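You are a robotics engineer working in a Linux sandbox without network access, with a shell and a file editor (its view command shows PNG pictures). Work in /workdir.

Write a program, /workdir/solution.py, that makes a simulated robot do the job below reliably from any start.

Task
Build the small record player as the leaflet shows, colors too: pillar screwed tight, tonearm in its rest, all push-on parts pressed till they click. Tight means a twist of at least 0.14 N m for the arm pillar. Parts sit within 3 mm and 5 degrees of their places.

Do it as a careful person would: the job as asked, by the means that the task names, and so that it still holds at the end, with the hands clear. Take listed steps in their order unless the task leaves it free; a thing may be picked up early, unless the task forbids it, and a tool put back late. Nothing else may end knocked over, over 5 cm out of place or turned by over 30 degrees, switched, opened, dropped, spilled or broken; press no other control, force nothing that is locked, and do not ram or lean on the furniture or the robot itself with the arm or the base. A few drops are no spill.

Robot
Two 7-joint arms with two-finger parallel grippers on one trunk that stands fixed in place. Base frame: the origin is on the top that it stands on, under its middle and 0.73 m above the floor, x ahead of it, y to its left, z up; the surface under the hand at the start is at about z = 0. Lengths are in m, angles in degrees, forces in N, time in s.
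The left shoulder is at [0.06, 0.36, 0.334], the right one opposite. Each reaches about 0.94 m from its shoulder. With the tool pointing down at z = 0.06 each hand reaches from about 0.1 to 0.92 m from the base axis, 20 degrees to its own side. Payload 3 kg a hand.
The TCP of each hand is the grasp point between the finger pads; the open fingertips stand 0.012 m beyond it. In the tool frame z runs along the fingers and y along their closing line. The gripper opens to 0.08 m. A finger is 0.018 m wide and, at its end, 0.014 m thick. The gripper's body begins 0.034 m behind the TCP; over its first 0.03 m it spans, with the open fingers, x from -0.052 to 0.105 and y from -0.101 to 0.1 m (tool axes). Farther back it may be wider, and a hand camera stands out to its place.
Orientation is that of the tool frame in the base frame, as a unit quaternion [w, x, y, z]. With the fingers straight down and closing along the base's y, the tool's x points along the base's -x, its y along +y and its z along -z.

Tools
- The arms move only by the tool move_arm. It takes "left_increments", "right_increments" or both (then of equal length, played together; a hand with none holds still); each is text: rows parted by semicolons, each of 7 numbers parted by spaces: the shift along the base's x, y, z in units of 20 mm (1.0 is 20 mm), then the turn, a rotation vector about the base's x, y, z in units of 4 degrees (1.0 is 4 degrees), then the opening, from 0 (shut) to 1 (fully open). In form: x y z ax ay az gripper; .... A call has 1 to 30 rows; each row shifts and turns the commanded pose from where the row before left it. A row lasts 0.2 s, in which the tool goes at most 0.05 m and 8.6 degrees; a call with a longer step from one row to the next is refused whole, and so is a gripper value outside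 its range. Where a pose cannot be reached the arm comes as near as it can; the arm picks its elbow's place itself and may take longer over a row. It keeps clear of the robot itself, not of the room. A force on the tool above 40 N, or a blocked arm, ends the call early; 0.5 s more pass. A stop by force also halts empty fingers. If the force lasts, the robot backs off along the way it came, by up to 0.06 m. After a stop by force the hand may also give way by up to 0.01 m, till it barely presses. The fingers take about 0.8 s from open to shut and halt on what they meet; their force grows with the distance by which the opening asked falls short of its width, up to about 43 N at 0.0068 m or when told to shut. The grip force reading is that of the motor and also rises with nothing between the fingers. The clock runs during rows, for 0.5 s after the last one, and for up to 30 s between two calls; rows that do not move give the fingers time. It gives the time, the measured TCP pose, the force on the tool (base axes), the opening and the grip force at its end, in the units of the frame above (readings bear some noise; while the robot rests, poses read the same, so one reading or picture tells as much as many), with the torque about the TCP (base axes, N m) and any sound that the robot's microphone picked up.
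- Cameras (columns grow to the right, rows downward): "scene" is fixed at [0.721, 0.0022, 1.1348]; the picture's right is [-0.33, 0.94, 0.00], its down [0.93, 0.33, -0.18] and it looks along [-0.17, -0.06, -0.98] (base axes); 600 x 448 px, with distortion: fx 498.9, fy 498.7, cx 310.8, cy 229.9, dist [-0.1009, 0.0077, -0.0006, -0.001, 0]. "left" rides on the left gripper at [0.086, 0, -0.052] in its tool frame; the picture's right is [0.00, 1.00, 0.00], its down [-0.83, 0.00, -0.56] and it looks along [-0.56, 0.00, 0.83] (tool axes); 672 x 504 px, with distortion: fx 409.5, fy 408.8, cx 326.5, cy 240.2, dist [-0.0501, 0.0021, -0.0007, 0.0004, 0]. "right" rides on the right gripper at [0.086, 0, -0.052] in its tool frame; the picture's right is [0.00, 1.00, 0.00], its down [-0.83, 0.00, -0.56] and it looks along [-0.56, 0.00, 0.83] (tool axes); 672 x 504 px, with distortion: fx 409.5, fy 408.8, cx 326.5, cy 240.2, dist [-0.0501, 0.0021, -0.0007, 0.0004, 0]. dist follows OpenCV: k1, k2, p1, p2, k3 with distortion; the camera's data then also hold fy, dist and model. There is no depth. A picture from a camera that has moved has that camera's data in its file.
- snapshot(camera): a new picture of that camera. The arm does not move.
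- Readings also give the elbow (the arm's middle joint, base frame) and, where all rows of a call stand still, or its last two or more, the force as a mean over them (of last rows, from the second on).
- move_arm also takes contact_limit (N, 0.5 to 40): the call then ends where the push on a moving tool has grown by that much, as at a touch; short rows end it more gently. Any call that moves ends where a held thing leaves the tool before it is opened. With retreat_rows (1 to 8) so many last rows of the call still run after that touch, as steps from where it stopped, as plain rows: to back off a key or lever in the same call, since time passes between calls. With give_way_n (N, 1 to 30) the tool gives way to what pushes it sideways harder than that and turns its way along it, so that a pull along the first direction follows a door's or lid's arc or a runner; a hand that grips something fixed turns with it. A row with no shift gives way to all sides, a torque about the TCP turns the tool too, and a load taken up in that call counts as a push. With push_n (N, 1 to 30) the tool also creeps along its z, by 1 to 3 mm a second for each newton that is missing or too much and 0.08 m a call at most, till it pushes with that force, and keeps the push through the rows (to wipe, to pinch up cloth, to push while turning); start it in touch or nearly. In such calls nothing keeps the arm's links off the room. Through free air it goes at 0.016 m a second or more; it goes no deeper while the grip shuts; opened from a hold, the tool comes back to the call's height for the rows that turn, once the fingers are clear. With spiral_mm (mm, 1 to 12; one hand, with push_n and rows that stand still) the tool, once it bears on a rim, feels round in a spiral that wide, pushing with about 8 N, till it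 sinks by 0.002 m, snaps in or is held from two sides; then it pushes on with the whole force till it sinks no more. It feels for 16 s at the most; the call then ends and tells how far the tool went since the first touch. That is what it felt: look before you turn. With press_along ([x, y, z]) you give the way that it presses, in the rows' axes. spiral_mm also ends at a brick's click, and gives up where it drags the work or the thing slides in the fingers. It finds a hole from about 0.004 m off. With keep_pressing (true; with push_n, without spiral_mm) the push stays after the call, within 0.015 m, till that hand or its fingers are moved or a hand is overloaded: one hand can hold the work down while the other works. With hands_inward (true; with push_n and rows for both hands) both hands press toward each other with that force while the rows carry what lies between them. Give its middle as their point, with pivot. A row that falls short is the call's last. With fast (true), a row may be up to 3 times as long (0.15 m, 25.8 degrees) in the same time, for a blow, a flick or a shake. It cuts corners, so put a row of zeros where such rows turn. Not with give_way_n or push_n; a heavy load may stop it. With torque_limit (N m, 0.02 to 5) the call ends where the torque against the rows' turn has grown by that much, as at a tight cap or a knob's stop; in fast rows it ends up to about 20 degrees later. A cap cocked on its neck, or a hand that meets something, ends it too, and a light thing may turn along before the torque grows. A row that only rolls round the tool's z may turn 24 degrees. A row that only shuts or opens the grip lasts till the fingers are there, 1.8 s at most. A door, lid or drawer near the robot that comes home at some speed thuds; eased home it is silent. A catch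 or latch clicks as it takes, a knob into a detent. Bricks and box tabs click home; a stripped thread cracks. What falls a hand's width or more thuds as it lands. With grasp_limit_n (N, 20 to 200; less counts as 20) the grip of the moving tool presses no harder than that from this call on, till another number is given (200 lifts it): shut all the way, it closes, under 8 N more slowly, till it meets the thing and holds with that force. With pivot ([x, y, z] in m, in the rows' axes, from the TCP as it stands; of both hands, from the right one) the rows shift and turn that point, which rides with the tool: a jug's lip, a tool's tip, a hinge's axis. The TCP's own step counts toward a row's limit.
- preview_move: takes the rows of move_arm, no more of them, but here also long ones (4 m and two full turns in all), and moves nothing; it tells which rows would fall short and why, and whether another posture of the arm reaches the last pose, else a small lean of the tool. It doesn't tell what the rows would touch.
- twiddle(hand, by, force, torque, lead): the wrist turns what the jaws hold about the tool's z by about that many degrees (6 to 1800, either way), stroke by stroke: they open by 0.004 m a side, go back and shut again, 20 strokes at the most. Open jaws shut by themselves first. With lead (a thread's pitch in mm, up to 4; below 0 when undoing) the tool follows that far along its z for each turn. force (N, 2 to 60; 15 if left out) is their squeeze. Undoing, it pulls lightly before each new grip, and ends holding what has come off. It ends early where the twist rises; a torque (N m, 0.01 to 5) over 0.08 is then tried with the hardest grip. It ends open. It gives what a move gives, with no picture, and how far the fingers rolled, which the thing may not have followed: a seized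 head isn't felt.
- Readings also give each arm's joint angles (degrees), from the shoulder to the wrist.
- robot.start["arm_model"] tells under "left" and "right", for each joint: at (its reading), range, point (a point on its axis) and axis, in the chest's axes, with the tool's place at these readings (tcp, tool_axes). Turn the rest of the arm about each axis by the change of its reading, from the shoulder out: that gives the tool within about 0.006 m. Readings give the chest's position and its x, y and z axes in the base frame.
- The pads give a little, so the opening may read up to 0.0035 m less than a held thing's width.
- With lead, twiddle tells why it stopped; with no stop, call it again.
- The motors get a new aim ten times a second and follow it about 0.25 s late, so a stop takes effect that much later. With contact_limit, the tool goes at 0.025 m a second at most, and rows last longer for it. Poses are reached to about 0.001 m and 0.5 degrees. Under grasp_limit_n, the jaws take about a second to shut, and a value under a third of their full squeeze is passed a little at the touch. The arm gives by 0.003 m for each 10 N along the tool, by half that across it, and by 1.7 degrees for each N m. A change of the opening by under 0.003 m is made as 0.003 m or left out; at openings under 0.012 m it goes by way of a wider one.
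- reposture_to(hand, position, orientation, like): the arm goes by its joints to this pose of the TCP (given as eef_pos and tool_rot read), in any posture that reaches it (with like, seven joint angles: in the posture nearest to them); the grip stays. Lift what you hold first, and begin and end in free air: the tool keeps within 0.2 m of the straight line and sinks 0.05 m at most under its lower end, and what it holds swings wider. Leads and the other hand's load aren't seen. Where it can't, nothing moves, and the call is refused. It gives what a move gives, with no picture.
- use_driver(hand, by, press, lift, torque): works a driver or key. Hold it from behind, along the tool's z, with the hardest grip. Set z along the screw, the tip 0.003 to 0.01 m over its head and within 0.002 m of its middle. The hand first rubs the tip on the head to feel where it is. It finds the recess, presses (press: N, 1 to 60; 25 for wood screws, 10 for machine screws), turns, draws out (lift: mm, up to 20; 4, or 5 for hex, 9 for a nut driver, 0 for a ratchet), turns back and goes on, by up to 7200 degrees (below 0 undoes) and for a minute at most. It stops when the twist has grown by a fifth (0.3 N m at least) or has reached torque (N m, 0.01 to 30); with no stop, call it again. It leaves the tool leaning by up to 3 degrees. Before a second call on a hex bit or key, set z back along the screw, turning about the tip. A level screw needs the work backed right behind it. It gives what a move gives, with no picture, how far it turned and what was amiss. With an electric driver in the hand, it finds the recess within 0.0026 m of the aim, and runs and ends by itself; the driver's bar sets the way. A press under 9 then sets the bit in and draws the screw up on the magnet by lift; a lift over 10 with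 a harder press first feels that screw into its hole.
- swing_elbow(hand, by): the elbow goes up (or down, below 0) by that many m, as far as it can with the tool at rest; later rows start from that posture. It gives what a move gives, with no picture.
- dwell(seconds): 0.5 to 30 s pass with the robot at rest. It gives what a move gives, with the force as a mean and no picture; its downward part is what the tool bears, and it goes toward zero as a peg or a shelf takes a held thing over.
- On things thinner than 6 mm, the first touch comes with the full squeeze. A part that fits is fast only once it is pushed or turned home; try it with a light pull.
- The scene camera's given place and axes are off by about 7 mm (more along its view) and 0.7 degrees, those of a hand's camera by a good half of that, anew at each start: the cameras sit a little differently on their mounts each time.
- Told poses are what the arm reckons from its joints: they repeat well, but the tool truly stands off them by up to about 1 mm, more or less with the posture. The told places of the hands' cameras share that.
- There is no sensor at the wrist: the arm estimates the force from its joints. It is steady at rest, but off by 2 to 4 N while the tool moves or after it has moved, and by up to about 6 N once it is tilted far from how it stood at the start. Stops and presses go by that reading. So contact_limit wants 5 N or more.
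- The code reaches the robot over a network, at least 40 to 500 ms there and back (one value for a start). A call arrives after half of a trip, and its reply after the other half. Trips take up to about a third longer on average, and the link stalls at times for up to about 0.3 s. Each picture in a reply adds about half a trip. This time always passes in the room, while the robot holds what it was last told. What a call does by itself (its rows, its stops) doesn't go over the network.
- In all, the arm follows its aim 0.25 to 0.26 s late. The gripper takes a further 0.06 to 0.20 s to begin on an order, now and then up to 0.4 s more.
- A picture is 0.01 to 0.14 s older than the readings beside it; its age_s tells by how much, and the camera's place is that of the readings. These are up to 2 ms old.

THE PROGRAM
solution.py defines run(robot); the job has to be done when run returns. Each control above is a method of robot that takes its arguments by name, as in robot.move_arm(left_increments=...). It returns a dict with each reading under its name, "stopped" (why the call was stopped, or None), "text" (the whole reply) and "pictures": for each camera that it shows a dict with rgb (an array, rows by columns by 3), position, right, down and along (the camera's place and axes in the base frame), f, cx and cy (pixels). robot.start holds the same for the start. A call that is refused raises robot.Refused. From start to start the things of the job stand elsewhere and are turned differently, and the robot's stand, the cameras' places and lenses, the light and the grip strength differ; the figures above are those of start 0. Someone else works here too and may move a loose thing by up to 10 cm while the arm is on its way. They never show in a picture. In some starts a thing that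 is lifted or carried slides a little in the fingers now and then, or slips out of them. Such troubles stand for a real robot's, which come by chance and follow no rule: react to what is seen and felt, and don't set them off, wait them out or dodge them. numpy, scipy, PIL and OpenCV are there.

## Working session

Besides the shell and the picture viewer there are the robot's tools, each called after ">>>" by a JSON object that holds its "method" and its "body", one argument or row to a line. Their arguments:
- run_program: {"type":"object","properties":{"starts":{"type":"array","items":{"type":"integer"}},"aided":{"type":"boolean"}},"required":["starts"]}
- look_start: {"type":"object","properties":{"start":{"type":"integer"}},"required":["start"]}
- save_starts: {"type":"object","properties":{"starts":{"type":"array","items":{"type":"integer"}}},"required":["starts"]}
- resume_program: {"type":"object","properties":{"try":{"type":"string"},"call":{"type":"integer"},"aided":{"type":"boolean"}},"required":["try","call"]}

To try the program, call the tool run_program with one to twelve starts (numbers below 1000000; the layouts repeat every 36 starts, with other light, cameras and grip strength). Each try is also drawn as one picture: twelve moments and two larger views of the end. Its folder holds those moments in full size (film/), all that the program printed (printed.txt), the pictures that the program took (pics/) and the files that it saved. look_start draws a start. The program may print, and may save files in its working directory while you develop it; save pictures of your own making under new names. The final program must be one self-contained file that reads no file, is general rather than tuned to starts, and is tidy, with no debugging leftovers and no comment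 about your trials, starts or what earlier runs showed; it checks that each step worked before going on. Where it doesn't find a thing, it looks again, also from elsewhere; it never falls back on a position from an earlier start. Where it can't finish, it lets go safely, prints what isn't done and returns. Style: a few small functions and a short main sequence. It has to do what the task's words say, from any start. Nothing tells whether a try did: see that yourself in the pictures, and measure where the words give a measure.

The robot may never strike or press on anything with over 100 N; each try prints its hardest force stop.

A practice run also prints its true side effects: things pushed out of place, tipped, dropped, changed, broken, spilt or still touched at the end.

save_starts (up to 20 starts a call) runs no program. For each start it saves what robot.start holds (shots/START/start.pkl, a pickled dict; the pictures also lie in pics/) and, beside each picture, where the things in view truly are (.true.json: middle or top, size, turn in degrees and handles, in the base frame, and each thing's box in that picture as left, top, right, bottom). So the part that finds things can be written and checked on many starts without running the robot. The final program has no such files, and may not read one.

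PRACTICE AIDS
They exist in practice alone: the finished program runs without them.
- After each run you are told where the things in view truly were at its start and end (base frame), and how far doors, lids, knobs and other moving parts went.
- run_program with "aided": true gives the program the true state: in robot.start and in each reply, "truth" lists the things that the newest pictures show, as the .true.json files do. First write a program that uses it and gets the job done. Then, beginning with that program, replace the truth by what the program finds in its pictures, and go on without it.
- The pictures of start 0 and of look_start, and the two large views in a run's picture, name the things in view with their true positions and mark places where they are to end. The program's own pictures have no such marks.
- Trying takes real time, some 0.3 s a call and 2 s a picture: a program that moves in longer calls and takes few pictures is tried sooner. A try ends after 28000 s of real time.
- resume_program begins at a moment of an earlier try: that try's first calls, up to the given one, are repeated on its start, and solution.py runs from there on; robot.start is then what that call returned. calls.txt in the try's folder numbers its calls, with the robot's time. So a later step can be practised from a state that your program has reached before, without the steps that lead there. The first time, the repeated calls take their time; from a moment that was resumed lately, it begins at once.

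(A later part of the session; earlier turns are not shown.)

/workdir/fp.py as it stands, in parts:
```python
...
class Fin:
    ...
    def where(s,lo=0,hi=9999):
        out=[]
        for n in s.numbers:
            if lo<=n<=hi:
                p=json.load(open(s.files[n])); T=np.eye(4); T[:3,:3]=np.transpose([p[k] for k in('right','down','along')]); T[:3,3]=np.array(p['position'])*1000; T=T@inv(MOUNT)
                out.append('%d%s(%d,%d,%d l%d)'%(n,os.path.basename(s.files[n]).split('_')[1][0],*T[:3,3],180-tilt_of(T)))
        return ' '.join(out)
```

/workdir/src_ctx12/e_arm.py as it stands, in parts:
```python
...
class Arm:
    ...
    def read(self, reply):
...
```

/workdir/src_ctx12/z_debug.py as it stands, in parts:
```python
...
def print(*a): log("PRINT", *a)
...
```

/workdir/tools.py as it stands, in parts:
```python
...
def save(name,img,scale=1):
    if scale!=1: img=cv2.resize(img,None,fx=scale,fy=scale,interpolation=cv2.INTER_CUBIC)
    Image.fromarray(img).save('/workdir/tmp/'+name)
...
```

```bash
cd /workdir; cat src/d_terrain.py src/e_arm.py src/g_bench.py
```

```text
# ---------------------------------------------------------------- what the hands must keep off

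CELL = 2
GRID = np.dstack(np.meshgrid(np.arange(0, 900, CELL), np.arange(-800, 800, CELL), indexing="ij")).astype(float)
MARGINS = np.array([0, 2, 4, 8, 14, 24])


def cells(points):
    index = np.rint((points[..., :2] - GRID[0, 0]) / CELL).astype(int)
    return tuple(np.clip(index[..., k], 0, GRID.shape[k] - 1) for k in (0, 1))


def disc(radius):
    return cv2.getStructuringElement(cv2.MORPH_ELLIPSE, (2 * radius + 1,) * 2)


def relief(things):
    """The height map of (shape, pose) things that stand on the table."""
    heights = np.zeros(GRID.shape[:2], np.float32)
    for shape, pose in things:
        window = tuple(slice(index.min(), index.max() + 1) for index in cells(apply(pose, shape.points)))
        starts = apply(inv(pose), np.insert(GRID[window].reshape(-1, 2), 2, 1000, axis=1))
        tops = 1000 - shape.entry(starts, np.broadcast_to(-pose[2, :3], starts.shape))
        heights[window] = np.maximum(heights[window], tops.reshape(heights[window].shape))
    return heights


class Terrain:
    """A height map, widened by each of the margins."""

    BODY = HAND.points[thinned(HAND.points, np.where(HAND.points[:, 2:] > -36, 4, 9))]
    TIP = FINGER.points[thinned(FINGER.points, 3)]

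    def __init__(self, heights):
        self.levels = np.dstack([cv2.dilate(heights, disc(margin // CELL)) for margin in MARGINS])

    def room(self, points, rise=1.0):
        """The widest margin that is free beside all the points, and rise times as far under them; -2 if none is."""
        free = (points[..., 2:] - self.levels[cells(points)] > 1.3 + rise * MARGINS).all(-2)
        return np.r_[-2, MARGINS][free.sum(-1)]

    def finger_room(self, tool, opening, rise=0.0):
        return self.room(apply(tool, np.vstack([(self.TIP + (0, opening / 2, 0)) * (1, side, 1) for side in (1, -1)])), rise)

    def hand_room(self, tool, opening, rise=0.0):
        tips = self.finger_room(tool, opening, rise)
        return tips if tips < 0 else min(tips, self.room(apply(tool, self.BODY)) - 2)


# ---------------------------------------------------------------- arms

DOWN = spin(y=180)
HOIST = np.array([0, -25, 0, 0, 0, 0, 0])
BALL = unit(np.array([way for way in itertools.product((-1, 0, 1), (-1, 0, 1), (-1, 0)) if any(way)], float))


class Trouble(Exception):
    """A step did not work out."""


def aim(place, yaw=0, tilt=0):
    return shift(*place) @ spin(z=yaw) @ DOWN @ spin(y=tilt)


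class Arm:
    """One arm: its kinematics, its moves and its camera."""

    def __init__(self, robot, name):
        self.robot, self.name, self.lens = robot, name, Lens()
        self.side = 1 if name == "left" else -1
        model = robot.start["arm_model"][name]
        chest = np.array(robot.start["chest position"]) * 1000
        self.zero, self.limits = np.array(model["at"]), np.array(model["range"])
        self.axes, self.anchors = unit(np.array(model["axis"])), np.array(model["point"]) * 1000 + chest
        self.home = shift(*(np.array(model["tcp"]) * 1000 + chest))
        self.home[:3, :3] = Rotation.from_matrix(np.transpose(model["tool_axes"])).as_matrix()
        self.twists = np.zeros((7, 4, 4))
        self.twists[:, :3, :3], self.twists[:, :3, 3] = np.cross(np.eye(3), self.axes[:, None]), np.cross(self.anchors, self.axes)
        self.clicks = 0
        self.read(robot.start)
        self.grip, self.load = self.opening, np.zeros((0, 3))

    def read(self, reply):
        self.reply = reply
        self.tool = shift(*np.array(reply[self.name + "_eef_pos"]) * 1000)
        self.tool[:3, :3] = Rotation.from_quat(reply[self.name + "_tool_rot"], scalar_first=True).as_matrix()
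        self.joints = np.array(reply[self.name + "_joint angles"])
        self.opening = reply[self.name + "_gripper_width"] * 1000
        self.force = np.array(reply[self.name + "_wrist_force"])
        self.clicks += bool(re.search("heard:.*(snap|click)", reply["text"]))
        return reply["stopped"]

    @property
    def span(self):
        return self.opening if len(self.load) else self.grip

    def chain(self, joints):
        """The tool's pose, and the axis and a point of each joint, at these joint angles."""
        angles = np.radians(joints - self.zero)[:, None, None]
        steps = np.eye(4) + np.sin(angles) * self.twists + (1 - np.cos(angles)) * (self.twists @ self.twists)
        links = np.array(list(itertools.accumulate(steps, np.matmul)))[:, :3]
        turned = links[..., :3] @ np.dstack([self.axes, self.anchors])
        return np.vstack([links[-1] @ self.home, (0, 0, 0, 1)]), turned[..., 0], turned[..., 1] + links[..., 3]

    def posture(self, pose, liked):
        """Joint angles near the liked ones that reach the pose well inside their ranges, or None."""
        joints, keep, middle = liked, np.array([1, 0.1, 4, 0.1, 1, 0.5, 0.01]) * 1e-4, self.limits[6].mean()
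        for _ in range(20):
            tool, axes, anchors = self.chain(joints)
            error = np.r_[(pose - tool)[:3, 3] / 6, turn_of(pose @ inv(tool))]
            slopes = np.hstack([np.radians(np.cross(axes, tool[:3, 3] - anchors)) / 6, axes])
            step = np.linalg.solve(slopes @ slopes.T + np.diag(2 * keep + 1e-4 * norm(error)), slopes @ error + keep * (liked - joints))
            joints = joints + step * 40 / max(40, norm(step))
            if norm(step) < 1.5 and norm(error) < 0.5:
                joints[6] = (joints[6] - middle + 180) % 360 - 180 + middle
                return joints if self.slack(joints) > 0 else None

    def slack(self, joints):
        """How many degrees the joints have to spare."""
        return min((joints - self.limits[:, 0] - (10, 10, 10, 34, 10, 8, 10)).min(), (self.limits[:, 1] - joints - (10, 10, 10, 3, 10, 10, 10)).min())

    def column(self, pose, joints):
        """The (pose, joint angles) that the tool passes as it rises from the pose, for as long as the elbow can stay up."""
        twist = 0 if joints is None else max(35, abs(joints[2]) + 10)
        while joints is not None and pose[2, 3] < 500 and abs(joints[2]) < twist:
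            yield pose, joints
            pose, last = shift(z=20) @ pose, joints
            joints = self.posture(pose, last)
            joints = None if joints is None or np.abs(joints - last).max() > 25 else joints

    def heading(self, place):
        return np.degrees(np.arctan2(*(place[:2] - self.anchors[0, :2])[::-1]))

    def reaching(self, pose, terrain, rise=0, spare=0):
        """Joint angles, with the elbow up, in which the tool is at the pose and can rise from it; or None."""
        heading = self.heading(pose[:3, 3]) * self.axes[0, 2]
        for wrist in (0, 110, -110):
            joints = self.posture(pose, np.array([heading, 20, 0, 110, wrist, 45, self.limits[6].mean() - wrist]))
            way = list(itertools.islice(self.column(pose, joints), int(np.ceil(rise / 20)) + 1))
            if len(way) >= rise / 20 + 1 and min(self.slack(passed) for _, passed in way) > spare and self.link_room(joints, terrain) >= 8 + spare:
                return joints

    def link_room(self, joints, terrain):
        tool, axes, (_, shoulder, _, elbow, _, wrist, _) = self.chain(joints)
        limbs = np.vstack([np.linspace(shoulder, elbow, 6)[2:], np.linspace(elbow, wrist, 8)[:-1]])
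        side_bar = np.linspace(wrist, elbow, 8)[1:4] - 80 * self.side * axes[5]
        knuckles = np.vstack([np.linspace(wrist - 75 * axes[5], wrist + 75 * axes[5], 4), side_bar, apply(tool, (0, 0, -207))])
        return terrain.room(np.vstack([*(limbs[:, None] + 70 * BALL), *(knuckles[:, None] + 52 * BALL)]))

    def rows(self, poses, wait, pace):
        """The rows of move_arm that lead through these poses and then stand still for a while."""
        rows, last = [], self.tool
        for pose in poses:
            step = np.r_[(pose - last)[:3, 3] / 20, turn_of(pose @ inv(last)) / 4]
            count = int(max(1, np.ceil(norm(step[:3]) * 20 / pace), np.ceil(norm(step[3:]) / 2)))
            rows, last = rows + [step / count] * count, pose
        return [" ".join("%.4f" % v for v in (*row, np.clip(self.grip / 80, 0, 1))) for row in rows + [np.zeros(6)] * wait]

    def move(self, *poses, grip=None, wait=0, pace=40, **options):
        """Goes through the poses, at most so many mm a row; returns why it was stopped, if it was."""
        self.grip = self.grip if grip is None else grip
        rows = self.rows(poses, wait, pace)
        for start in range(0, len(rows), 30):
            if self.read(self.robot.move_arm(**{self.name + "_increments": ";".join(rows[start:start + 30])}, **options)):
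                return self.reply["stopped"]

    def off(self, pose):
        return norm((self.tool - pose)[:3, 3]) + norm(turn_of(self.tool @ inv(pose)))

    def legs(self, start, end):
        """Splits a swing into legs so straight that the robot takes each as it is, rather than a way of its own."""
        places = np.array([self.chain(joints)[0][:3, 3] for joints in np.linspace(start, end, 9)])
        if norm(places - np.linspace(*places[::8], 9), axis=1).max() < 90 and places[:, 2].min() > places[::8, 2].min() - 25:
            return [(start, end)]
        return self.legs(start, (start + end) / 2) + self.legs((start + end) / 2, end)

    def swing(self, start, end, pose):
        try:
            return self.read(self.robot.reposture_to(hand=self.name, position=list(pose[:3, 3] / 1000), like=list(end), orientation=list(
                Rotation.from_matrix(pose[:3, :3]).as_quat(scalar_first=True))))
        except self.robot.Refused:
            return self.move(*(self.chain(joints)[0] for joints in np.linspace(start, end, 16)[1:-1]), pose)

    def swing_is_free(self, start, end, terrain, margin):
        for joints in np.linspace(start, end, int(np.abs(end - start)[:6].max() / 2 + abs(end - start)[6] / 10) + 2):
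            tool = self.chain(joints)[0]
            if min(terrain.hand_room(tool, self.span, 1), terrain.room(apply(tool, self.load)), self.link_room(joints, terrain)) < margin:
                return False
        return True

    def travel(self, goal, terrain, above=0):
        """Rises, swings over by the joints, if need be hoisted at the shoulder or by way of a raised posture, and comes down over the goal.

        It stops so far above the goal, or higher if the hand might touch something there."""
        above = next(up for up in itertools.count(above, 10) if terrain.hand_room(shift(z=up) @ goal, self.span) >= 0)
        starts = list(self.column(self.tool, self.joints))
        ends = [end for end in self.column(goal, self.reaching(goal, terrain, above)) if end[0][2, 3] >= goal[2, 3] + above - 0.01]
        for detour, margin, height in itertools.product(range(4), (12, 6), range(0, 480, 20)) if ends else ():
            (lift, start), (over, end) = (min(column, key=lambda pair: abs(pair[0][2, 3] - height)) for column in (starts, ends))
            raised = np.array([self.heading((lift + over)[:3, 3] / 2) * self.axes[0, 2], 10, 0, 95, 0, 75, end[6]])
            swings = list(itertools.pairwise([start, *([], [raised], [start + HOIST, raised], [start + HOIST, end + HOIST])[detour], end]))
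            if height > min(starts[0][0][2, 3], ends[0][0][2, 3]) - 20 and all(
                    self.swing_is_free(*swing, terrain, margin) for swing in swings[detour > 1:]):
                break
        else:
            raise Trouble("there is no free way for the %s arm" % self.name)
        if lift is not starts[0][0] or abs(self.span - self.opening) > 4:
            self.check(self.move(lift, pace=20), lift)
        for before, after in (leg for swing in swings for leg in self.legs(*swing)):
            pose = over if after is end else self.chain(after)[0]
            self.check(self.swing(before, after, pose), pose)
        if self.off(shift(z=above) @ goal) > 3:
            self.check(self.move(shift(z=above) @ goal, pace=20, wait=1), shift(z=above) @ goal)

    def check(self, stopped, pose):
        if stopped or self.off(pose) > 12:
            raise Trouble("the %s arm did not get where it was sent: %s" % (self.name, stopped))

    def look(self):
        return View(self.robot.snapshot(camera=self.name)["pictures"][self.name], self.lens, self.opening)

    def tour(self, place, terrain, tilts=(0, 0, 0, 0)):
        """Pictures from four sides, with the tool as near to the place and as upright as it can be."""
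        views, heading = [], self.heading(place)
        turns = (90, 0, -90, -180) if self.joints[6] * self.side < self.limits[6].mean() * self.side else (-180, -90, 0, 90)
        self.grip = 80
        for turn, tilt in zip(turns, tilts):
            for up, lean in sorted(itertools.product(range(0, 161, 20), range(-36, 37, 12)), key=lambda way: way[0] + 2 * abs(way[1])):
                pose = shift(*place) @ spin(z=heading) @ spin(y=lean) @ aim(UP * (up + 2 * tilt), self.side * turn, tilt)
                if terrain.hand_room(pose, 80, 1) >= 12 and self.reaching(pose, terrain, 20, 2) is not None:
                    self.travel(pose, terrain)
                    views.append(self.look())
                    break
        return views


# ---------------------------------------------------------------- the work place

class Bench:
    """The two arms and what is known of the table."""

    def __init__(self, robot):
        self.arms = [Arm(robot, name) for name in ("left", "right")]
        self.poses, self.clutter = {}, np.full(GRID.shape[:2], 110, np.float32)

    def things(self, but=None):
        return [*self.poses.items(), *((part.shape, part.pose) for part in KIT if part.pose is not None and part is not but)]

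    def terrain(self, but=None, share=1):
        clutter = self.clutter if share == 1 else share * cv2.erode(self.clutter, disc(3))
        return Terrain(np.maximum(relief(self.things(but)), clutter))

    def park(self, arm):
        pose = aim((330, 620 * arm.side, 350))
        if norm(arm.tool - pose) > 20:
            arm.travel(pose, self.terrain())

    def other(self, arm):
        return self.arms[1 - self.arms.index(arm)]

    def use(self, arm):
        """Gets the other arm out of this one's way."""
        self.park(self.other(arm))
        return arm

    def place(self, shape, pose):
        self.poses[shape] = pose
        for part in KIT:
            part.pose = self.poses[PLINTH] @ part.seat if part.built else part.pose

    def refit(self, shape, views, held, but=None):
        """Updates the pose of the plinth or the jig from close pictures, if they show enough of it."""
        others = [thing for thing in self.things(but) if thing[0] is not shape] + held
        if sum(Outline(shape, self.poses[shape], view, others).weight.sum() for view in views) < 80:
            return
        pose = refine(shape, self.poses[shape], views, others, (2, 2, 0.01, 0.01, 0.01, 1), (10, 6, 3, 2, 1.5, 1.2))
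        if edge_fit(shape, pose, views, others)[0] < 0.25:
            raise Trouble("the plinth or the jig is not where it was")
        self.place(shape, pose)

    def overview(self, x, y):
        """A picture of each hand from high up; the hand that is farther over on the other's side goes first."""
        for arm in sorted(self.arms, key=lambda arm: arm.tool[1, 3] * arm.side):
            arm.grip = 80
            arm.travel(aim((x, y * arm.side, 420), 0, 30), self.terrain())
        return [arm.look() for arm in self.arms]

    def tours(self, centre):
        """Pictures of the middle and both ends of the board from all sides."""
        views, terrain = [], self.terrain()
        for arm in self.arms[::-1]:
            views += self.use(arm).tour(centre, terrain, (0, 22, 0, 22)) + arm.tour(centre + (0, 330 * arm.side, 10), terrain)
        return views

    def fitted_plinth(self, pose, views, lenses=()):
        """The best (fit, pose) of the plinth near a rough pose."""
        built = [(part.shape, pose @ part.seat) for part in KIT if part.built]
        for windows in ((12, 8, 5, 3, 2), (3, 2, 1.5, 1), (1.5, 1)):
            pose = refine(PLINTH, pose, views, built, (10, 10, 0.3, 0.01, 0.01, 2), windows, lenses)
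        return edge_fit(PLINTH, pose, views, built)[0], pose

    def balance(self, views):
        """Learns each camera's colour cast from the board."""
        points = apply(self.poses[PLINTH], BOARD.skin[BOARD.skin[:, 1, 2] > 0.9, 0])
        for arm in self.arms:
            tones = np.vstack([view.tones_at(points[view.shows(points, self.things()[:1])]) for view in views if view.lens is arm.lens])
            arm.lens.cast = np.r_[np.median(tones[:, :2], 0) - (0.16, -0.18), np.percentile(tones[:, 2], 70)]

    def first_survey(self):
        """Finds the plinth, the board and the jig that go with it, the leaflet and the parts, and gets to know the cameras."""
        for x, y in ((430, 260), (500, 200), (380, 330)):
            views = self.overview(x, y)
            clear, plinth = rough_plinth(views)
            if clear > 0.25:
                self.place(PLINTH, plinth)
                self.balance(views)
                clear, self.poses[LEAFLET] = rough_leaflet(views, plinth)
            if clear > 0.4:
                break
        else:
            raise Trouble("the plinth or the leaflet is not to be seen")
        views += self.tours(np.r_[plinth[:2, 3], 220])
        _, plinth = self.fitted_plinth(plinth, views, [arm.lens for arm in self.arms])
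        leaflet = refine(LEAFLET, self.poses[LEAFLET], views, [(PLINTH, plinth)], (8, 8, 0.01, 0.01, 0.01, 2), (10, 6, 3, 2))
        self.poses = {PLINTH: plinth, LEAFLET: leaflet, BOARD: plinth, JIG: plinth @ shift(-120, 320, -22.2)}
        self.balance(views)
        self.take_stock(views)

    def survey(self):
        """Looks the whole table over again, from somewhere else than before."""
        views = self.overview(430, 260) + self.tours(np.r_[self.poses[BOARD][:2, 3] + RANDOM.uniform(-45, 45, 2), 220])
        poses = self.poses[PLINTH], rough_plinth(views, cover(BOARD, self.poses[BOARD]))[1]
        self.place(PLINTH, max((self.fitted_plinth(pose, views) for pose in poses), key=first)[1])
        self.take_stock(views)

    def take_stock(self, views):
        """Finds the loose parts that are not clearly where they were, and what else stands about."""
        earlier = {part: examine(part, part.centre, views, self.things(part), self.floor(part), part.pose)
                   for part in KIT if part.pose is not None and not part.built}
        for part, (fit, pose) in earlier.items():
            part.fit, part.pose = fit, pose if fit > 1 else None
        self.search(KIT, views, 0.6, earlier)
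        unknown = (cv2.dilate(relief(self.things()), disc(3)) == 0) & ~self.beyond()
        self.clutter = cv2.dilate(clutter_heights(views, unknown, list(self.poses.items())), disc(4))

    def beyond(self):
        """The cells past the front edge of the board, which is also that of the table."""
        return GRID[..., 0] > self.poses[BOARD][0, 3] + 203

    def floor(self, but=None):
        heights = relief([thing for thing in self.things(but) if thing[0] is not LEAFLET])
        for hole, radius in ((self.poses[JIG], 6), (self.poses[PLINTH] @ SOCKET, 6), (self.poses[PLINTH] @ WELL, 17)):
            heights[(norm(GRID - hole[:2, 3], axis=-1) < radius) & (heights < hole[2, 3] + 1)] -= 13
        return footing(heights)

    def search(self, parts, views, least, earlier):
        """Looks for these parts all over the pictures."""
        things, floor = self.things(), self.floor()
        seen = overhead(views, floor[..., 1] + 14, things)
        taken = relief([(part.shape, part.pose) for part in KIT if part.pose is not None]) > 0
        seen["board"] = np.maximum(seen["board"], (self.beyond() | taken) * (1 - seen["wood"]))
        near = (np.abs(GRID - self.poses[BOARD][:2, 3] + (35, 0)) < (275, 640)).all(-1)
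        allowed = near & (cv2.erode(relief([(LEAFLET, self.poses[LEAFLET])]), disc(2)) == 0)
        identify(parts, views, things, floor, seen, allowed * (1 - 0.25 * taken), least, earlier)
```

```bash
cd /workdir; export OMP_NUM_THREADS=1 OPENBLAS_NUM_THREADS=1; ls runs/038_start361/pics | grep png | awk -F_ '$1>=419 && $1<=530' | tr '\n' ' '; cat runs/038_start361/pics/419_*.json; python - <<'E'
from fp import *
F=Fin('038_start361')
print(F.where(419,530))
ns=[n for n in F.numbers if 428<=n<=510]
print(ns)
ims=[]
for n in ns[:20]:
    im=cv2.imread(F.files[n][:-4]+'png'); im=cv2.resize(im,None,fx=.55,fy=.55,interpolation=cv2.INTER_AREA); cv2.putText(im,str(n),(5,20),0,.7,(0,255,255),2); ims.append(im)
while len(ims)%4: ims.append(ims[0]*0)
cv2.imwrite('tmp/a361.png',np.vstack([np.hstack(ims[i:i+4]) for i in range(0,len(ims),4)]))
E
```

```text
419_right.png 421_right.png 423_right.png 425_right.png 431_left.png 435_left.png 437_left.png 441_left.png 445_left.png 449_left.png 453_left.png 462_right.png 464_right.png 466_right.png 468_right.png 476_left.png 479_left.png 483_left.png 495_left.png 497_left.png 499_left.png 501_left.png 504_left.png 505_right.png 508_right.png 510_right.png 512_right.png 514_right.png 516_right.png 518_right.png 520_right.png 523_right.png 527_left.png 529_left.png {"position": [0.4842, -0.0907, 0.207], "right": [0.9246, 0.381, 0.0017], "down": [0.3137, -0.764, 0.5639], "along": [0.2161, -0.5207, -0.8259], "f": 409.5, "cx": 326.5, "cy": 240.2, "fy": 408.8, "dist": [-0.0501, 0.0021, -0.0007, 0.0004, 0], "model": "radial", "age_s": 0.026}419r(517,-170,155 l0) 421r(517,-171,155 l0) 423r(517,-170,155 l0) 425r(516,-170,155 l0) 431l(388,313,128 l12) 435l(379,315,89 l11) 437l(387,313,128 l12) 441l(379,314,89 l11) 445l(382,316,71 l17) 449l(377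,315,21 l17) 453l(594,-53,74 l11) 462r(595,-53,105 l0) 464r(595,-54,105 l0) 466r(594,-53,105 l0) 468r(594,-54,105 l0) 476l(606,-58,95 l29) 479l(605,-58,60 l30) 483l(402,225,71 l59) 495l(396,219,110 l0) 497l(397,219,111 l0) 499l(397,218,111 l0) 501l(397,219,111 l0) 504l(430,259,419 l30) 505r(430,-259,420 l29) 508r(559,-115,220 l0) 510r(559,-115,264 l21) 512r(559,-115,220 l0) 514r(559,-116,264 l22) 516r(558,-446,229 l0) 518r(559,-446,229 l0) 520r(559,-446,229 l0) 523r(559,-446,229 l0) 527l(559,-116,220 l0) 529l(560,-116,264 l22)
[431, 435, 437, 441, 445, 449, 453, 462, 464, 466, 468, 476, 479, 483, 495, 497, 499, 501, 504, 505, 508, 510]
```

View /workdir/tmp/a361.png

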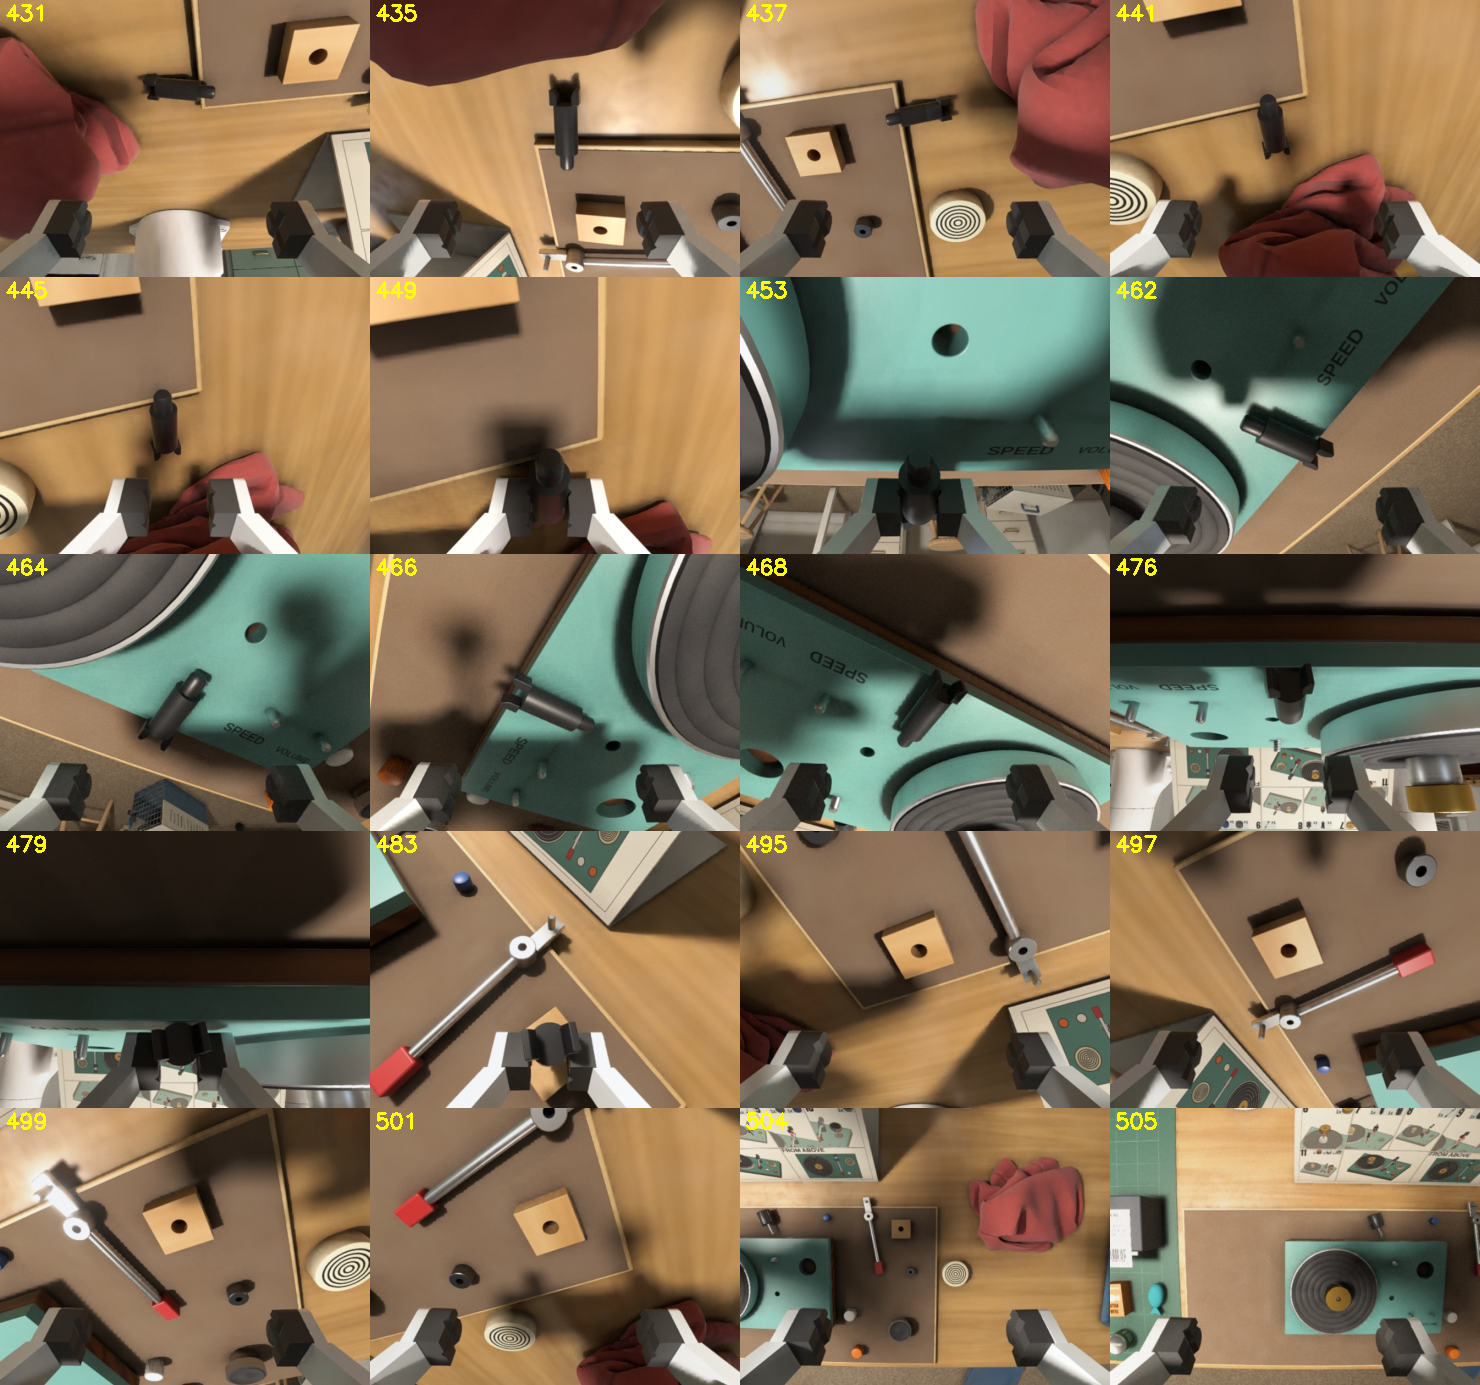

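```bash
cd /workdir; cat > solution.py <<'E'
import numpy as np
from PIL import Image
def show(robot, tag):
    for cam in ("left",):
        r = robot.snapshot(camera=cam)
        Image.fromarray(r["pictures"][cam]["rgb"]).save("%s_%s.png" % (tag, cam))
        print(tag, [t for t in r.get("truth", []) if "rest" in str(t.get("name", t)) or "block" in str(t.get("name", t)) or "jig" in str(t.get("name", t))])
def brief(r):
    print(" | ".join(l for l in r["text"].split("\n") if "right" not in l and "chest" not in l and "joint" not in l and "elbow" not in l))
def run(robot):
    brief(robot.start)
    show(robot, "a")
    w = robot.start["left_gripper_width"]
    brief(robot.dwell(seconds=0.5))
    brief(robot.move_arm(left_increments="0 0 0 0 0 0 %.3f" % ((w + 0.006) / 0.08)))
    show(robot, "b")
    brief(robot.move_arm(left_increments="0 0 0 0 0 0 0.6"))
    show(robot, "c")
    brief(robot.move_arm(left_increments="0 0 .5 0 0 0 0.6;0 0 .5 0 0 0 0.6;0 0 .5 0 0 0 0.6;0 0 .25 0 0 0 0.6"))
    show(robot, "d")
E
```

```text
(no output)
```

>>> {"method": "resume_program", "body": {
  "try": "038_start361",
  "call": 443,
  "aided": true
}}

```text
start 361: the program ran to its end; ended at 846 s after 8 calls; force stops 0; side effects: none; picture: runs/039_start361/film.png
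truly, at the start (base frame, m): idler wheel middle [0.526, -0.315, 0.014], turned 10.0 degrees; bearing bush middle [0.36, -0.149, 0.02], turned 79.0 degrees; player platter middle [0.354, -0.441, 0.029], turned -7.0 degrees; record weight middle [0.511, -0.419, 0.018], turned -92.0 degrees; kit tonearm middle [0.411, 0.159, 0.02], turned 100.0 degrees; speaker unit middle [0.619, 0.218, 0.022], turned 80.0 degrees; motor pulley middle [0.658, -0.512, 0.01], turned -82.0 degrees; idler cap middle [0.652, -0.064, 0.014], turned -21.0 degrees; arm pillar middle [0.385, -0.071, 0.023], turned 113.0 degrees; pivot cap middle [0.372, 0.057, 0.016], turned 44.0 degrees; ribbed knob middle [0.589, 0.106, 0.019], turned 169.0 degrees; ribbed knob middle [0.677, 0.12, 0.019], turned 24.0 degrees; player plinth middle [0.516, -0.1, 0.058], turned 90.0 degrees; brown project board middle [0.531, -0.1, 0.012], turned 90.0 degrees; toy fish middle [0.553, -0.565, 0.013], turned 175.0 degrees; address label middle [0.41, -0.61, 0.077], turned 90.0 degrees
truly, at the end (base frame, m): player platter middle [0.516, -0.172, 0.07], turned 2.0 degrees; record weight middle [0.515, -0.172, 0.101], turned -98.0 degrees; kit tonearm middle [0.411, 0.159, 0.02], turned 100.0 degrees; counterweight middle [0.49, 0.241, 0.016], turned 90.0 degrees; speaker unit middle [0.619, 0.218, 0.022], turned 79.0 degrees; arm pillar middle [0.384, -0.071, 0.023], turned 113.0 degrees; arm rest middle [0.397, 0.22, 0.039], turned -32.0 degrees; pivot cap middle [0.372, 0.057, 0.016], turned 44.0 degrees; speaker grille middle [0.494, 0.34, 0.009], turned 32.0 degrees; ribbed knob middle [0.589, 0.106, 0.019], turned 169.0 degrees; ribbed knob middle [0.677, 0.12, 0.019], turned 24.0 degrees; red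 shorts middle [0.346, 0.479, 0.034], its own corners (two of the hem, then the upper outer ends) [[0.392, 0.469, 0.001], [0.383, 0.598, 0.001], [0.279, 0.597, 0.005], [0.253, 0.449, 0.002]], the middle of its top edge [0.326, 0.555, 0.001], 18% lying open; address label middle [0.41, -0.61, 0.077], turned 90.0 degrees; label feeder middle [0.384, -0.61, 0.04], turned 90.0 degrees; small record player leaflet middle [0.195, -0.041, 0.133], turned 90.0 degrees; player plinth middle [0.516, -0.1, 0.058], turned 90.0 degrees
time_s: 839.3 | left_eef_pos: [0.3986, 0.2253, 0.0486] | left_tool_rot: [-0.437, -0.383, 0.784, -0.22] | left_wrist_force: [-1.0, -0.5, 3.7] | left_mean force: [-3.93, -0.08, 7.78] | left_wrist_torque: [0.27, -0.11, 0.05] | left_gripper_width: 0.015 | left_finger_force: 27.1 | the left tool went since the first touch: [-0.0024, -0.001, 0.0003] | stopped in row 10 (left hand): it sank and bears again, or is held from two sides; the commanded pose is now the measured one
a [{'name': 'arm rest', 'centre': [0.394, 0.219, 0.039], 'size': [0.019, 0.016, 0.056], 'yaw': -28.0, 'tilt': 4, 'foot_top_z': [0.011, 0.068]}]
time_s: 840.9 | left_eef_pos: [0.3985, 0.2253, 0.0486] | left_tool_rot: [-0.437, -0.382, 0.784, -0.22] | left_wrist_force: [-1.0, -0.8, 2.7] | left_mean force: [-1.01, -0.79, 2.72] | left_wrist_torque: [0.26, -0.11, 0.05] | left_gripper_width: 0.015 | left_finger_force: 27.1
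time_s: 842.2 | left_eef_pos: [0.3985, 0.2253, 0.0485] | left_tool_rot: [-0.437, -0.382, 0.784, -0.22] | left_wrist_force: [-1.1, -0.9, 2.5] | left_mean force: [-1.09, -0.8, 2.4] | left_wrist_torque: [0.28, -0.12, 0.05] | left_gripper_width: 0.0209 | left_finger_force: 0.1
b [{'name': 'arm rest', 'centre': [0.396, 0.22, 0.039], 'size': [0.019, 0.016, 0.056], 'yaw': -32.0, 'tilt': 1, 'foot_top_z': [0.011, 0.067]}]
time_s: 843.8 | left_eef_pos: [0.3985, 0.2253, 0.0485] | left_tool_rot: [-0.437, -0.382, 0.784, -0.22] | left_wrist_force: [-1.1, -0.7, 2.4] | left_mean force: [-1.1, -0.8, 2.37] | left_wrist_torque: [0.27, -0.11, 0.05] | left_gripper_width: 0.048 | left_finger_force: 0.1
c [{'name': 'arm rest', 'centre': [0.397, 0.22, 0.039], 'size': [0.019, 0.016, 0.056], 'yaw': -32.0, 'tilt': 0, 'foot_top_z': [0.011, 0.067]}]
time_s: 845.7 | left_eef_pos: [0.3992, 0.2252, 0.0834] | left_tool_rot: [-0.437, -0.382, 0.784, -0.22] | left_wrist_force: [-3.4, 0.6, 1.8] | left_wrist_torque: [-0.05, -0.27, 0.17] | left_gripper_width: 0.048 | left_finger_force: 0.2
d [{'name': 'arm rest', 'centre': [0.397, 0.22, 0.039], 'size': [0.019, 0.016, 0.056], 'yaw': -32.0, 'tilt': 0, 'foot_top_z': [0.011, 0.067]}]
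```

```bash
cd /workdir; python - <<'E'
s=open('solution.py').read()
s=s[:s.index('def run(robot)')]+'''def run(robot):
    brief(robot.start)
    for k in range(4):
        show(robot, "a%d" % k)
    brief(robot.dwell(seconds=0.5))
'''
open('solution.py','w').write(s)
E
grep -l "" runs/*/log.txt | wc -l; cat src/z_debug.py | head -70; cat runs/032_*/solution.py | tail -60
```

```text
88


# ================================================================ dev only
import resource, pickle, time, traceback, functools
np.set_printoptions(suppress=True, precision=1, linewidth=200)
LOG = open("log.txt", "w"); T0 = time.time(); STATE = dict(pic=0, call=0, truth=[], bench=None)
_print = print
def log(*a): _print(*a, file=LOG, flush=True)
def print(*a): log("PRINT", *a)
def pz(P): return "None" if P is None else "%s t%.0f y%.0f" % (P[:3, 3], tilt_of(P), np.degrees(np.arctan2(P[1, 0], P[0, 0])))
def dz(P): return "%s%s" % (P[:3, 3], turn_of(P))
ALIAS = {'platter': 'player platter', 'tonearm': 'kit tonearm', 'speaker': 'speaker unit', 'grille': 'speaker grille', 'orange knob': 'ribbed knob', 'white knob': 'ribbed knob'}
def vs_truth(part, pose):
    if pose is None: return ""
    c = apply(pose, part.shape.middle); L = [t for t in STATE["truth"] if t["name"] == ALIAS.get(part.name, part.name)]
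    if not L: return ""
    t = min(L, key=lambda t: norm(np.array(t["centre"]) * 1000 - c))
    return "TRUE d%s t%s y%s" % (np.array(t["centre"]) * 1000 - c, t["tilt"], t["yaw"])
class Spy:
    def __init__(self, robot): self.robot, self.start, self.Refused = robot, robot.start, robot.Refused
    def __getattr__(self, name):
        def call(**kw):
            STATE["call"] += 1
            try: r = getattr(self.robot, name)(**kw)
            except Exception as e:
                log("   REFUSED", name, np.array(kw.get("position", 0)) * 1000, str(e)[:200]); raise
            if r.get("truth"): STATE["truth"] = r["truth"]["things"] if isinstance(r["truth"], dict) else r["truth"]
            if name == "snapshot":
                STATE["pic"] += 1; return r
            hand = kw.get("hand") or ("left" if "left_increments" in kw else "right")
            if name == "reposture_to" and np.abs(np.array(r[hand + "_joint angles"]) - kw["like"]).max() > 20:
                log("   #%d POSTURE asked %s got %s" % (STATE["call"], np.array(kw["like"]), np.array(r[hand + "_joint angles"])))
            skip = ("time_s", "chest", "left_", "right_", "left joints", "right joints", "stops so far")
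            extra = " / ".join(l[:230] for l in r["text"].split("\n") if l and not l.startswith(skip))
            opts = {k: v for k, v in kw.items() if k not in ("hand", "position", "orientation", "like") and not k.endswith("increments")}
            if opts or extra or r["stopped"] or r[hand + "_finger_force"] > 30 and not STATE.get("held"):
                log("   #%d %s %s %s p%s w%.1f F%s Tz%.2f %s" % (STATE["call"], hand[0], name[:4], opts or "", np.array(r[hand + "_eef_pos"]) * 1000, r[hand + "_gripper_width"] * 1000,
                    np.array(r[hand + "_wrist_force"]), r[hand + "_wrist_torque"][2], extra))
            STATE["held"] = r[hand + "_finger_force"] > 30
            return r
        return call
def snap(tag, **more):
    b = STATE["bench"]; names = {PLINTH: "PLINTH", BOARD: "BOARD", JIG: "JIG", LEAFLET: "LEAFLET"}
    pickle.dump(dict(more, poses={names[k]: v for k, v in b.poses.items()}, parts={p.name: (p.pose, p.built) for p in KIT}, clutter=b.clutter.astype(np.uint8),
                     lens={a.name: (a.lens.error, a.lens.cast) for a in b.arms}, pic=STATE["pic"], truth=STATE["truth"]), open("s%04d_%s.pkl" % (STATE["call"], tag), "wb"))
def watch(owner, name, show):
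    get, put = (owner.__getitem__, owner.__setitem__) if isinstance(owner, dict) else (functools.partial(getattr, owner), functools.partial(setattr, owner))
    f = get(name)
    def g(*a, **k):
        t = time.process_time(); r = f(*a, **k); m = show(r, *a, **k)
        if m: log("%s %s (%.0fs)" % (name, m, time.process_time() - t))
        return r
    put(name, g)
def _look(v, arm):
    v.number = STATE["call"]
    pickle.dump(dict(v.picture, rgb=cv2.imencode(".png", v.picture["rgb"])[1], opening=v.opening, hand=arm.name, truth=STATE["truth"]), open("v%04d.pkl" % STATE["call"], "wb"))
def _survey(r, b, *a):
    snap("survey"); return "#%d plinth %s missing %s weak %s" % (STATE["call"], pz(b.poses[PLINTH]), [p.name for p in KIT if p.pose is None],
                                                       ["%s %.2f" % (p.name, p.fit) for p in KIT if p.pose is not None and not p.built and p.fit < 0.9])
def _plan(p, b, part, *a, **k):
    snap("plan", part=part.name)
    if p is None: return "NONE"
    a, e, ter = part.pose @ p.grasp.tool, p.goal @ p.grasp.tool, b.terrain(part)
    return "%s %s lean %.0f>%.0f room %d,%d worth %.1f grasp %s goal %s" % (p.arm.name, "FINAL" if p.host is PLINTH else "step", 180 - tilt_of(a), 180 - tilt_of(e),
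        ter.hand_room(a, p.grasp.width + 7), ter.hand_room(e, p.grasp.width + 7), p.grasp.worth, p.grasp.tool[:3, 3], pz(p.goal))
G = globals()
watch(Bench, "__init__", lambda r, b, *a: STATE.update(bench=b))
watch(Arm, "look", _look)
watch(Bench, "survey", _survey)
watch(Bench, "first_survey", _survey)
import numpy as np
def show(robot, tag):
    r = robot.snapshot(camera="left")
    print(tag, [(t["centre"], t["yaw"], t.get("tilt")) for t in r.get("truth", []) if "rest" in t["name"] or "board" in t["name"]])


def brief(r):
    print("  ", r["time_s"], r["left_eef_pos"], r["left_wrist_force"], r["left_gripper_width"], r["left_finger_force"], r["stopped"], [l for l in r["text"].split("\n") if "heard" in l])
def run(robot):
    rng = np.random.default_rng(1)
    p0 = np.array(robot.start["left_eef_pos"])
    robot.dwell(seconds=0.73)
    robot.move_arm(left_increments="0 0 0 0 0 0 0.5875")
    for k in range(250):
        a = rng.uniform(0, 2 * np.pi)
        d = np.r_[np.array([np.cos(a), np.sin(a)]) * rng.uniform(0, 2.2), -rng.uniform(0, 1.5)] / 20
        t = rng.normal(0, 1.0, 3) / 4
        row = lambda s, g: " ".join("%.4f" % v for v in (*(d * s), *(t * s), g))
        r = robot.move_arm(left_increments=";".join([row(0, 0), row(1, 0), row(0, 0), row(0, 0), row(0, 0.5875)] + [row(0, 0.5875)] * 6 + [row(-1, 0.5875)]))
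        if np.linalg.norm(r["left_eef_pos"] - p0) > 0.004 or r["stopped"] or "heard" in r["text"]:
            print(k, d * 20, t * 4); brief(r); show(robot, "blown"); return
        if k % 50 == 49:
            brief(r); show(robot, k)
```

>>> {"method": "resume_program", "body": {
  "try": "038_start361",
  "call": 444,
  "aided": true
}}

```text
start 361: the program ran to its end; ended at 843 s after 5 calls; force stops 0; side effects: rp rest on the floor; picture: runs/040_start361/film.png
truly, at the start (base frame, m): idler wheel middle [0.526, -0.315, 0.014], turned 10.0 degrees; bearing bush middle [0.36, -0.149, 0.02], turned 79.0 degrees; player platter middle [0.354, -0.441, 0.029], turned -7.0 degrees; record weight middle [0.511, -0.419, 0.018], turned -92.0 degrees; kit tonearm middle [0.411, 0.159, 0.02], turned 100.0 degrees; speaker unit middle [0.619, 0.218, 0.022], turned 80.0 degrees; motor pulley middle [0.658, -0.512, 0.01], turned -82.0 degrees; idler cap middle [0.652, -0.064, 0.014], turned -21.0 degrees; arm pillar middle [0.385, -0.071, 0.023], turned 113.0 degrees; pivot cap middle [0.372, 0.057, 0.016], turned 44.0 degrees; ribbed knob middle [0.589, 0.106, 0.019], turned 169.0 degrees; ribbed knob middle [0.677, 0.12, 0.019], turned 24.0 degrees; player plinth middle [0.516, -0.1, 0.058], turned 90.0 degrees; brown project board middle [0.531, -0.1, 0.012], turned 90.0 degrees; toy fish middle [0.553, -0.565, 0.013], turned 175.0 degrees; address label middle [0.41, -0.61, 0.077], turned 90.0 degrees
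truly, at the end (base frame, m): player platter middle [0.516, -0.172, 0.07], turned 2.0 degrees; record weight middle [0.515, -0.172, 0.101], turned -98.0 degrees; kit tonearm middle [0.411, 0.159, 0.02], turned 100.0 degrees; speaker unit middle [0.619, 0.218, 0.022], turned 79.0 degrees; arm pillar middle [0.384, -0.071, 0.023], turned 113.0 degrees; pivot cap middle [0.372, 0.057, 0.016], turned 44.0 degrees; speaker grille middle [0.494, 0.34, 0.009], turned 32.0 degrees; ribbed knob middle [0.589, 0.106, 0.019], turned 169.0 degrees; ribbed knob middle [0.677, 0.12, 0.019], turned 24.0 degrees; red shorts middle [0.346, 0.479, 0.034], its own corners (two of the hem, then the upper outer ends) [[0.392, 0.469, 0.001], [0.383, 0.598, 0.001], [0.279, 0.597, 0.005], [0.253, 0.449, 0.002]], the middle of its top edge [0.326, 0.555, 0.001], 18% lying open; address label middle [0.41, -0.61, 0.077], turned 90.0 degrees; label feeder middle [0.384, -0.61, 0.04], turned 90.0 degrees; small record player leaflet middle [0.195, -0.041, 0.133], turned 90.0 degrees; player plinth middle [0.516, -0.1, 0.058], turned 90.0 degrees; brown project board middle [0.531, -0.1, 0.012], turned 90.0 degrees; treat box middle [0.552, -0.655, 0.018], turned 93.0 degrees
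time_s: 840.5 | left_eef_pos: [0.3985, 0.2253, 0.0485] | left_tool_rot: [-0.437, -0.382, 0.784, -0.22] | left_wrist_force: [-1.2, -0.6, 2.4] | left_mean force: [-1.06, -0.78, 2.48] | left_wrist_torque: [0.26, -0.12, 0.06] | left_gripper_width: 0.0471 | left_finger_force: 0.0 | heard: thud, thud
a0 [{'name': 'arm rest', 'centre': [0.588, -1.442, 0.196], 'size': [0.019, 0.016, 0.056], 'yaw': 166.0, 'tilt': 17, 'foot_top_z': [0.165, 0.226]}]
a1 [{'name': 'arm rest', 'centre': [0.689, -2.123, -0.694], 'size': [0.019, 0.016, 0.056], 'yaw': 143.0, 'tilt': 81, 'foot_top_z': [-0.709, -0.679]}]
a2 [{'name': 'arm rest', 'centre': [0.679, -2.302, -0.721], 'size': [0.019, 0.016, 0.056], 'yaw': 76.0, 'tilt': 88, 'foot_top_z': [-0.732, -0.711]}]
a3 [{'name': 'arm rest', 'centre': [0.679, -2.302, -0.721], 'size': [0.019, 0.016, 0.056], 'yaw': 79.0, 'tilt': 88, 'foot_top_z': [-0.732, -0.711]}]
time_s: 843.1 | left_eef_pos: [0.3986, 0.2253, 0.0485] | left_tool_rot: [-0.437, -0.382, 0.784, -0.22] | left_wrist_force: [-1.2, -0.7, 2.4] | left_mean force: [-1.11, -0.81, 2.38] | left_wrist_torque: [0.26, -0.12, 0.06] | left_gripper_width: 0.0471 | left_finger_force: 0.2
```

```bash
cd /workdir; awk '$1>=316 && $1<=331' runs/025_start304/calls.txt | tr '\n' ';'; echo; sed -n 70,100p src/z_debug.py; grep -n -A22 "== arm rest" runs/036_start343/log.txt | cut -c1-220 | head -50
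```

```text
316 602.4 s reposture_to;317 603.7 s move_arm;318 603.8 s snapshot;319 606.9 s move_arm;320 608.0 s move_arm;321 608.1 s snapshot;322 609.9 s move_arm;323 614.8 s reposture_to;324 616.0 s move_arm;325 616.2 s snapshot;326 617.5 s move_arm;327 620.6 s move_arm;328 622.0 s move_arm;329 622.8 s move_arm;330 624.2 s move_arm;331 627.0 s reposture_to;
watch(Bench, "first_survey", _survey)
watch(Bench, "fitted_plinth", lambda r, *a: "%.2f %s" % (r[0], pz(r[1])))
watch(Arm, "tour", lambda r, *a: str([v.number for v in r]))
watch(G, "locate", lambda r, b, p, *a: "fit %.2f %s %s" % (p.fit, pz(p.pose), vs_truth(p, p.pose)))
watch(G, "plan_for", _plan)
watch(G, "seen_in_hand", lambda r, p, h, v: "v%d change %s%s fit %.2f %s" % (v.number, (r - h)[:3, 3], turn_of(r @ inv(h)), merit(p, v.tool @ r, [v], ()), vs_truth(p, v.tool @ h)))
watch(G, "slide", lambda r, *a: "%.2f" % r)
watch(G, "seat_error", lambda r, b, p, *a: "fit %.2f %s %s" % (p.fit, dz(r), vs_truth(p, b.poses[PLINTH] @ p.seat)))
_refit, _build, _insert, _run, _merit = Bench.refit, build, insert, run, merit
def refit(b, shape, views, *a, **k):
    old = b.poses[shape]; _refit(b, shape, views, *a, **k); log("refit", len(views), dz(inv(old) @ b.poses[shape]))
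Bench.refit = refit
NEEDS = {"idler cap": ["idler wheel"], "record weight": ["platter"], "tonearm": ["arm pillar", "arm rest"], "counterweight": ["tonearm"], "pivot cap": ["tonearm"], "grille": ["speaker"]}
def build(b, part):
    if any(p.name in NEEDS.get(part.name, ()) and not p.built for p in KIT): return False
    log("==== %s #%d wall %.0f" % (part.name, STATE["call"], time.time() - T0))
    try: return _build(b, part)
    except Trouble as t: log("FAILED", t)
def insert(arm, part, tool, *a):
    log("insert to", tool[:3, 3]); r = _insert(arm, part, tool, *a); log("inserted: off", (arm.tool - tool)[:3, 3], "clicks", arm.clicks, part.clicked); return r
def run(robot):
    try: _run(Spy(robot))
    except Exception: log(traceback.format_exc()); _print("CRASH")
    log("END wall %.0f cpu %.0f calls %d rss %d" % (time.time() - T0, time.process_time(), STATE["call"], resource.getrusage(0).ru_maxrss / 1024))
    if not all(p.built for p in KIT): _print("not built:", [p.name for p in KIT if not p.built])
131:==== arm rest #287 wall 868
132-tour [291, 293, 295, 297] (0s)
133-locate fit 0.99 [316.  386.2   2.9] t71 y26  (4s)
134-plan_for left step lean 24>48 room 6,22 worth 7.1 grasp [-6.9  4.5 35.3] goal [395.7 319.1  10.2] t0 y80 (2s)
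135-   #302 l move {'contact_limit': 9} p[337.1 364.6  22.8] w31.2 F[ 1.  -0.7  1.2] Tz0.19 
136-   #303 l move  p[337.1 364.6  22.8] w14.8 F[ 0.9 -0.7  1.3] Tz0.19 
137-seen_in_hand v304 change [-2.3 -0.6 -1.2][-0.  -2.1  1.6] fit 1.21  (0s)
138-   REFUSED reposture_to [389.5 312.7  85.2] it found no way there; nothing moved
139-seen_in_hand v309 change [ 0.6  0.1 -0.1][-0.   0.4 -0.3] fit 1.29  (0s)
140-slide 0.13 (0s)
141-seen_in_hand v309 change [-1.3 -0.6 -0.9][-0.1 -1.1  1.5] fit 1.27  (0s)
142-slide 1.06 (0s)
143-refit 1 [ 0.2 -0.   0. ][-0.  -0.   0.1]
144-   #311 l move {'contact_limit': 7} p[390.  312.1  58.3] w14.8 F[1.3 0.8 4.3] Tz0.17 stopped in row 7 (left hand): the force on the tool changed by as much as was asked; the commanded pose now lies on the row's line,
145-   #313 l move {'contact_limit': 7} p[389.7 313.5  50.6] w14.8 F[1.1 0.8 1.5] Tz0.25 stopped in row 6 (left hand): the force on the tool changed by as much as was asked; the commanded pose now lies on the row's line,
146-   #314 l move {'push_n': 10, 'spiral_mm': 4, 'press_along': [0, 0, -1]} p[390.5 315.3  46.3] w14.8 F[-0.5 -0.4  2.4] Tz0.11 the left tool went since the first touch: [0.0007, 0.0017, 0.0001] / stopped in row 10 (lef
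147-tour [319, 321, 323, 325] (0s)
148-locate fit 0.96 [396.  319.8  10.2] t0 y78  (2s)
149-plan_for left FINAL lean 0>0 room 22,6 worth 6.0 grasp [ 0.   0.  54.9] goal [535.8  55.8  32.7] t0 y-0 (0s)
150-   #330 l move {'contact_limit': 9} p[396.2 320.1  65.5] w34.4 F[2.3 0.6 2.1] Tz0.23 
151-   #331 l move  p[396.3 320.1  65.5] w18.4 F[2.5 0.5 2.2] Tz0.24 
152-seen_in_hand v332 change [-1.5  0.2 -0.5][-0.3 -0.2 -0.8] fit 1.03  (0s)
153-seen_in_hand v336 change [-0.5  0.1  0.5][-0.3  0.3  2.1] fit 0.85  (0s)
```

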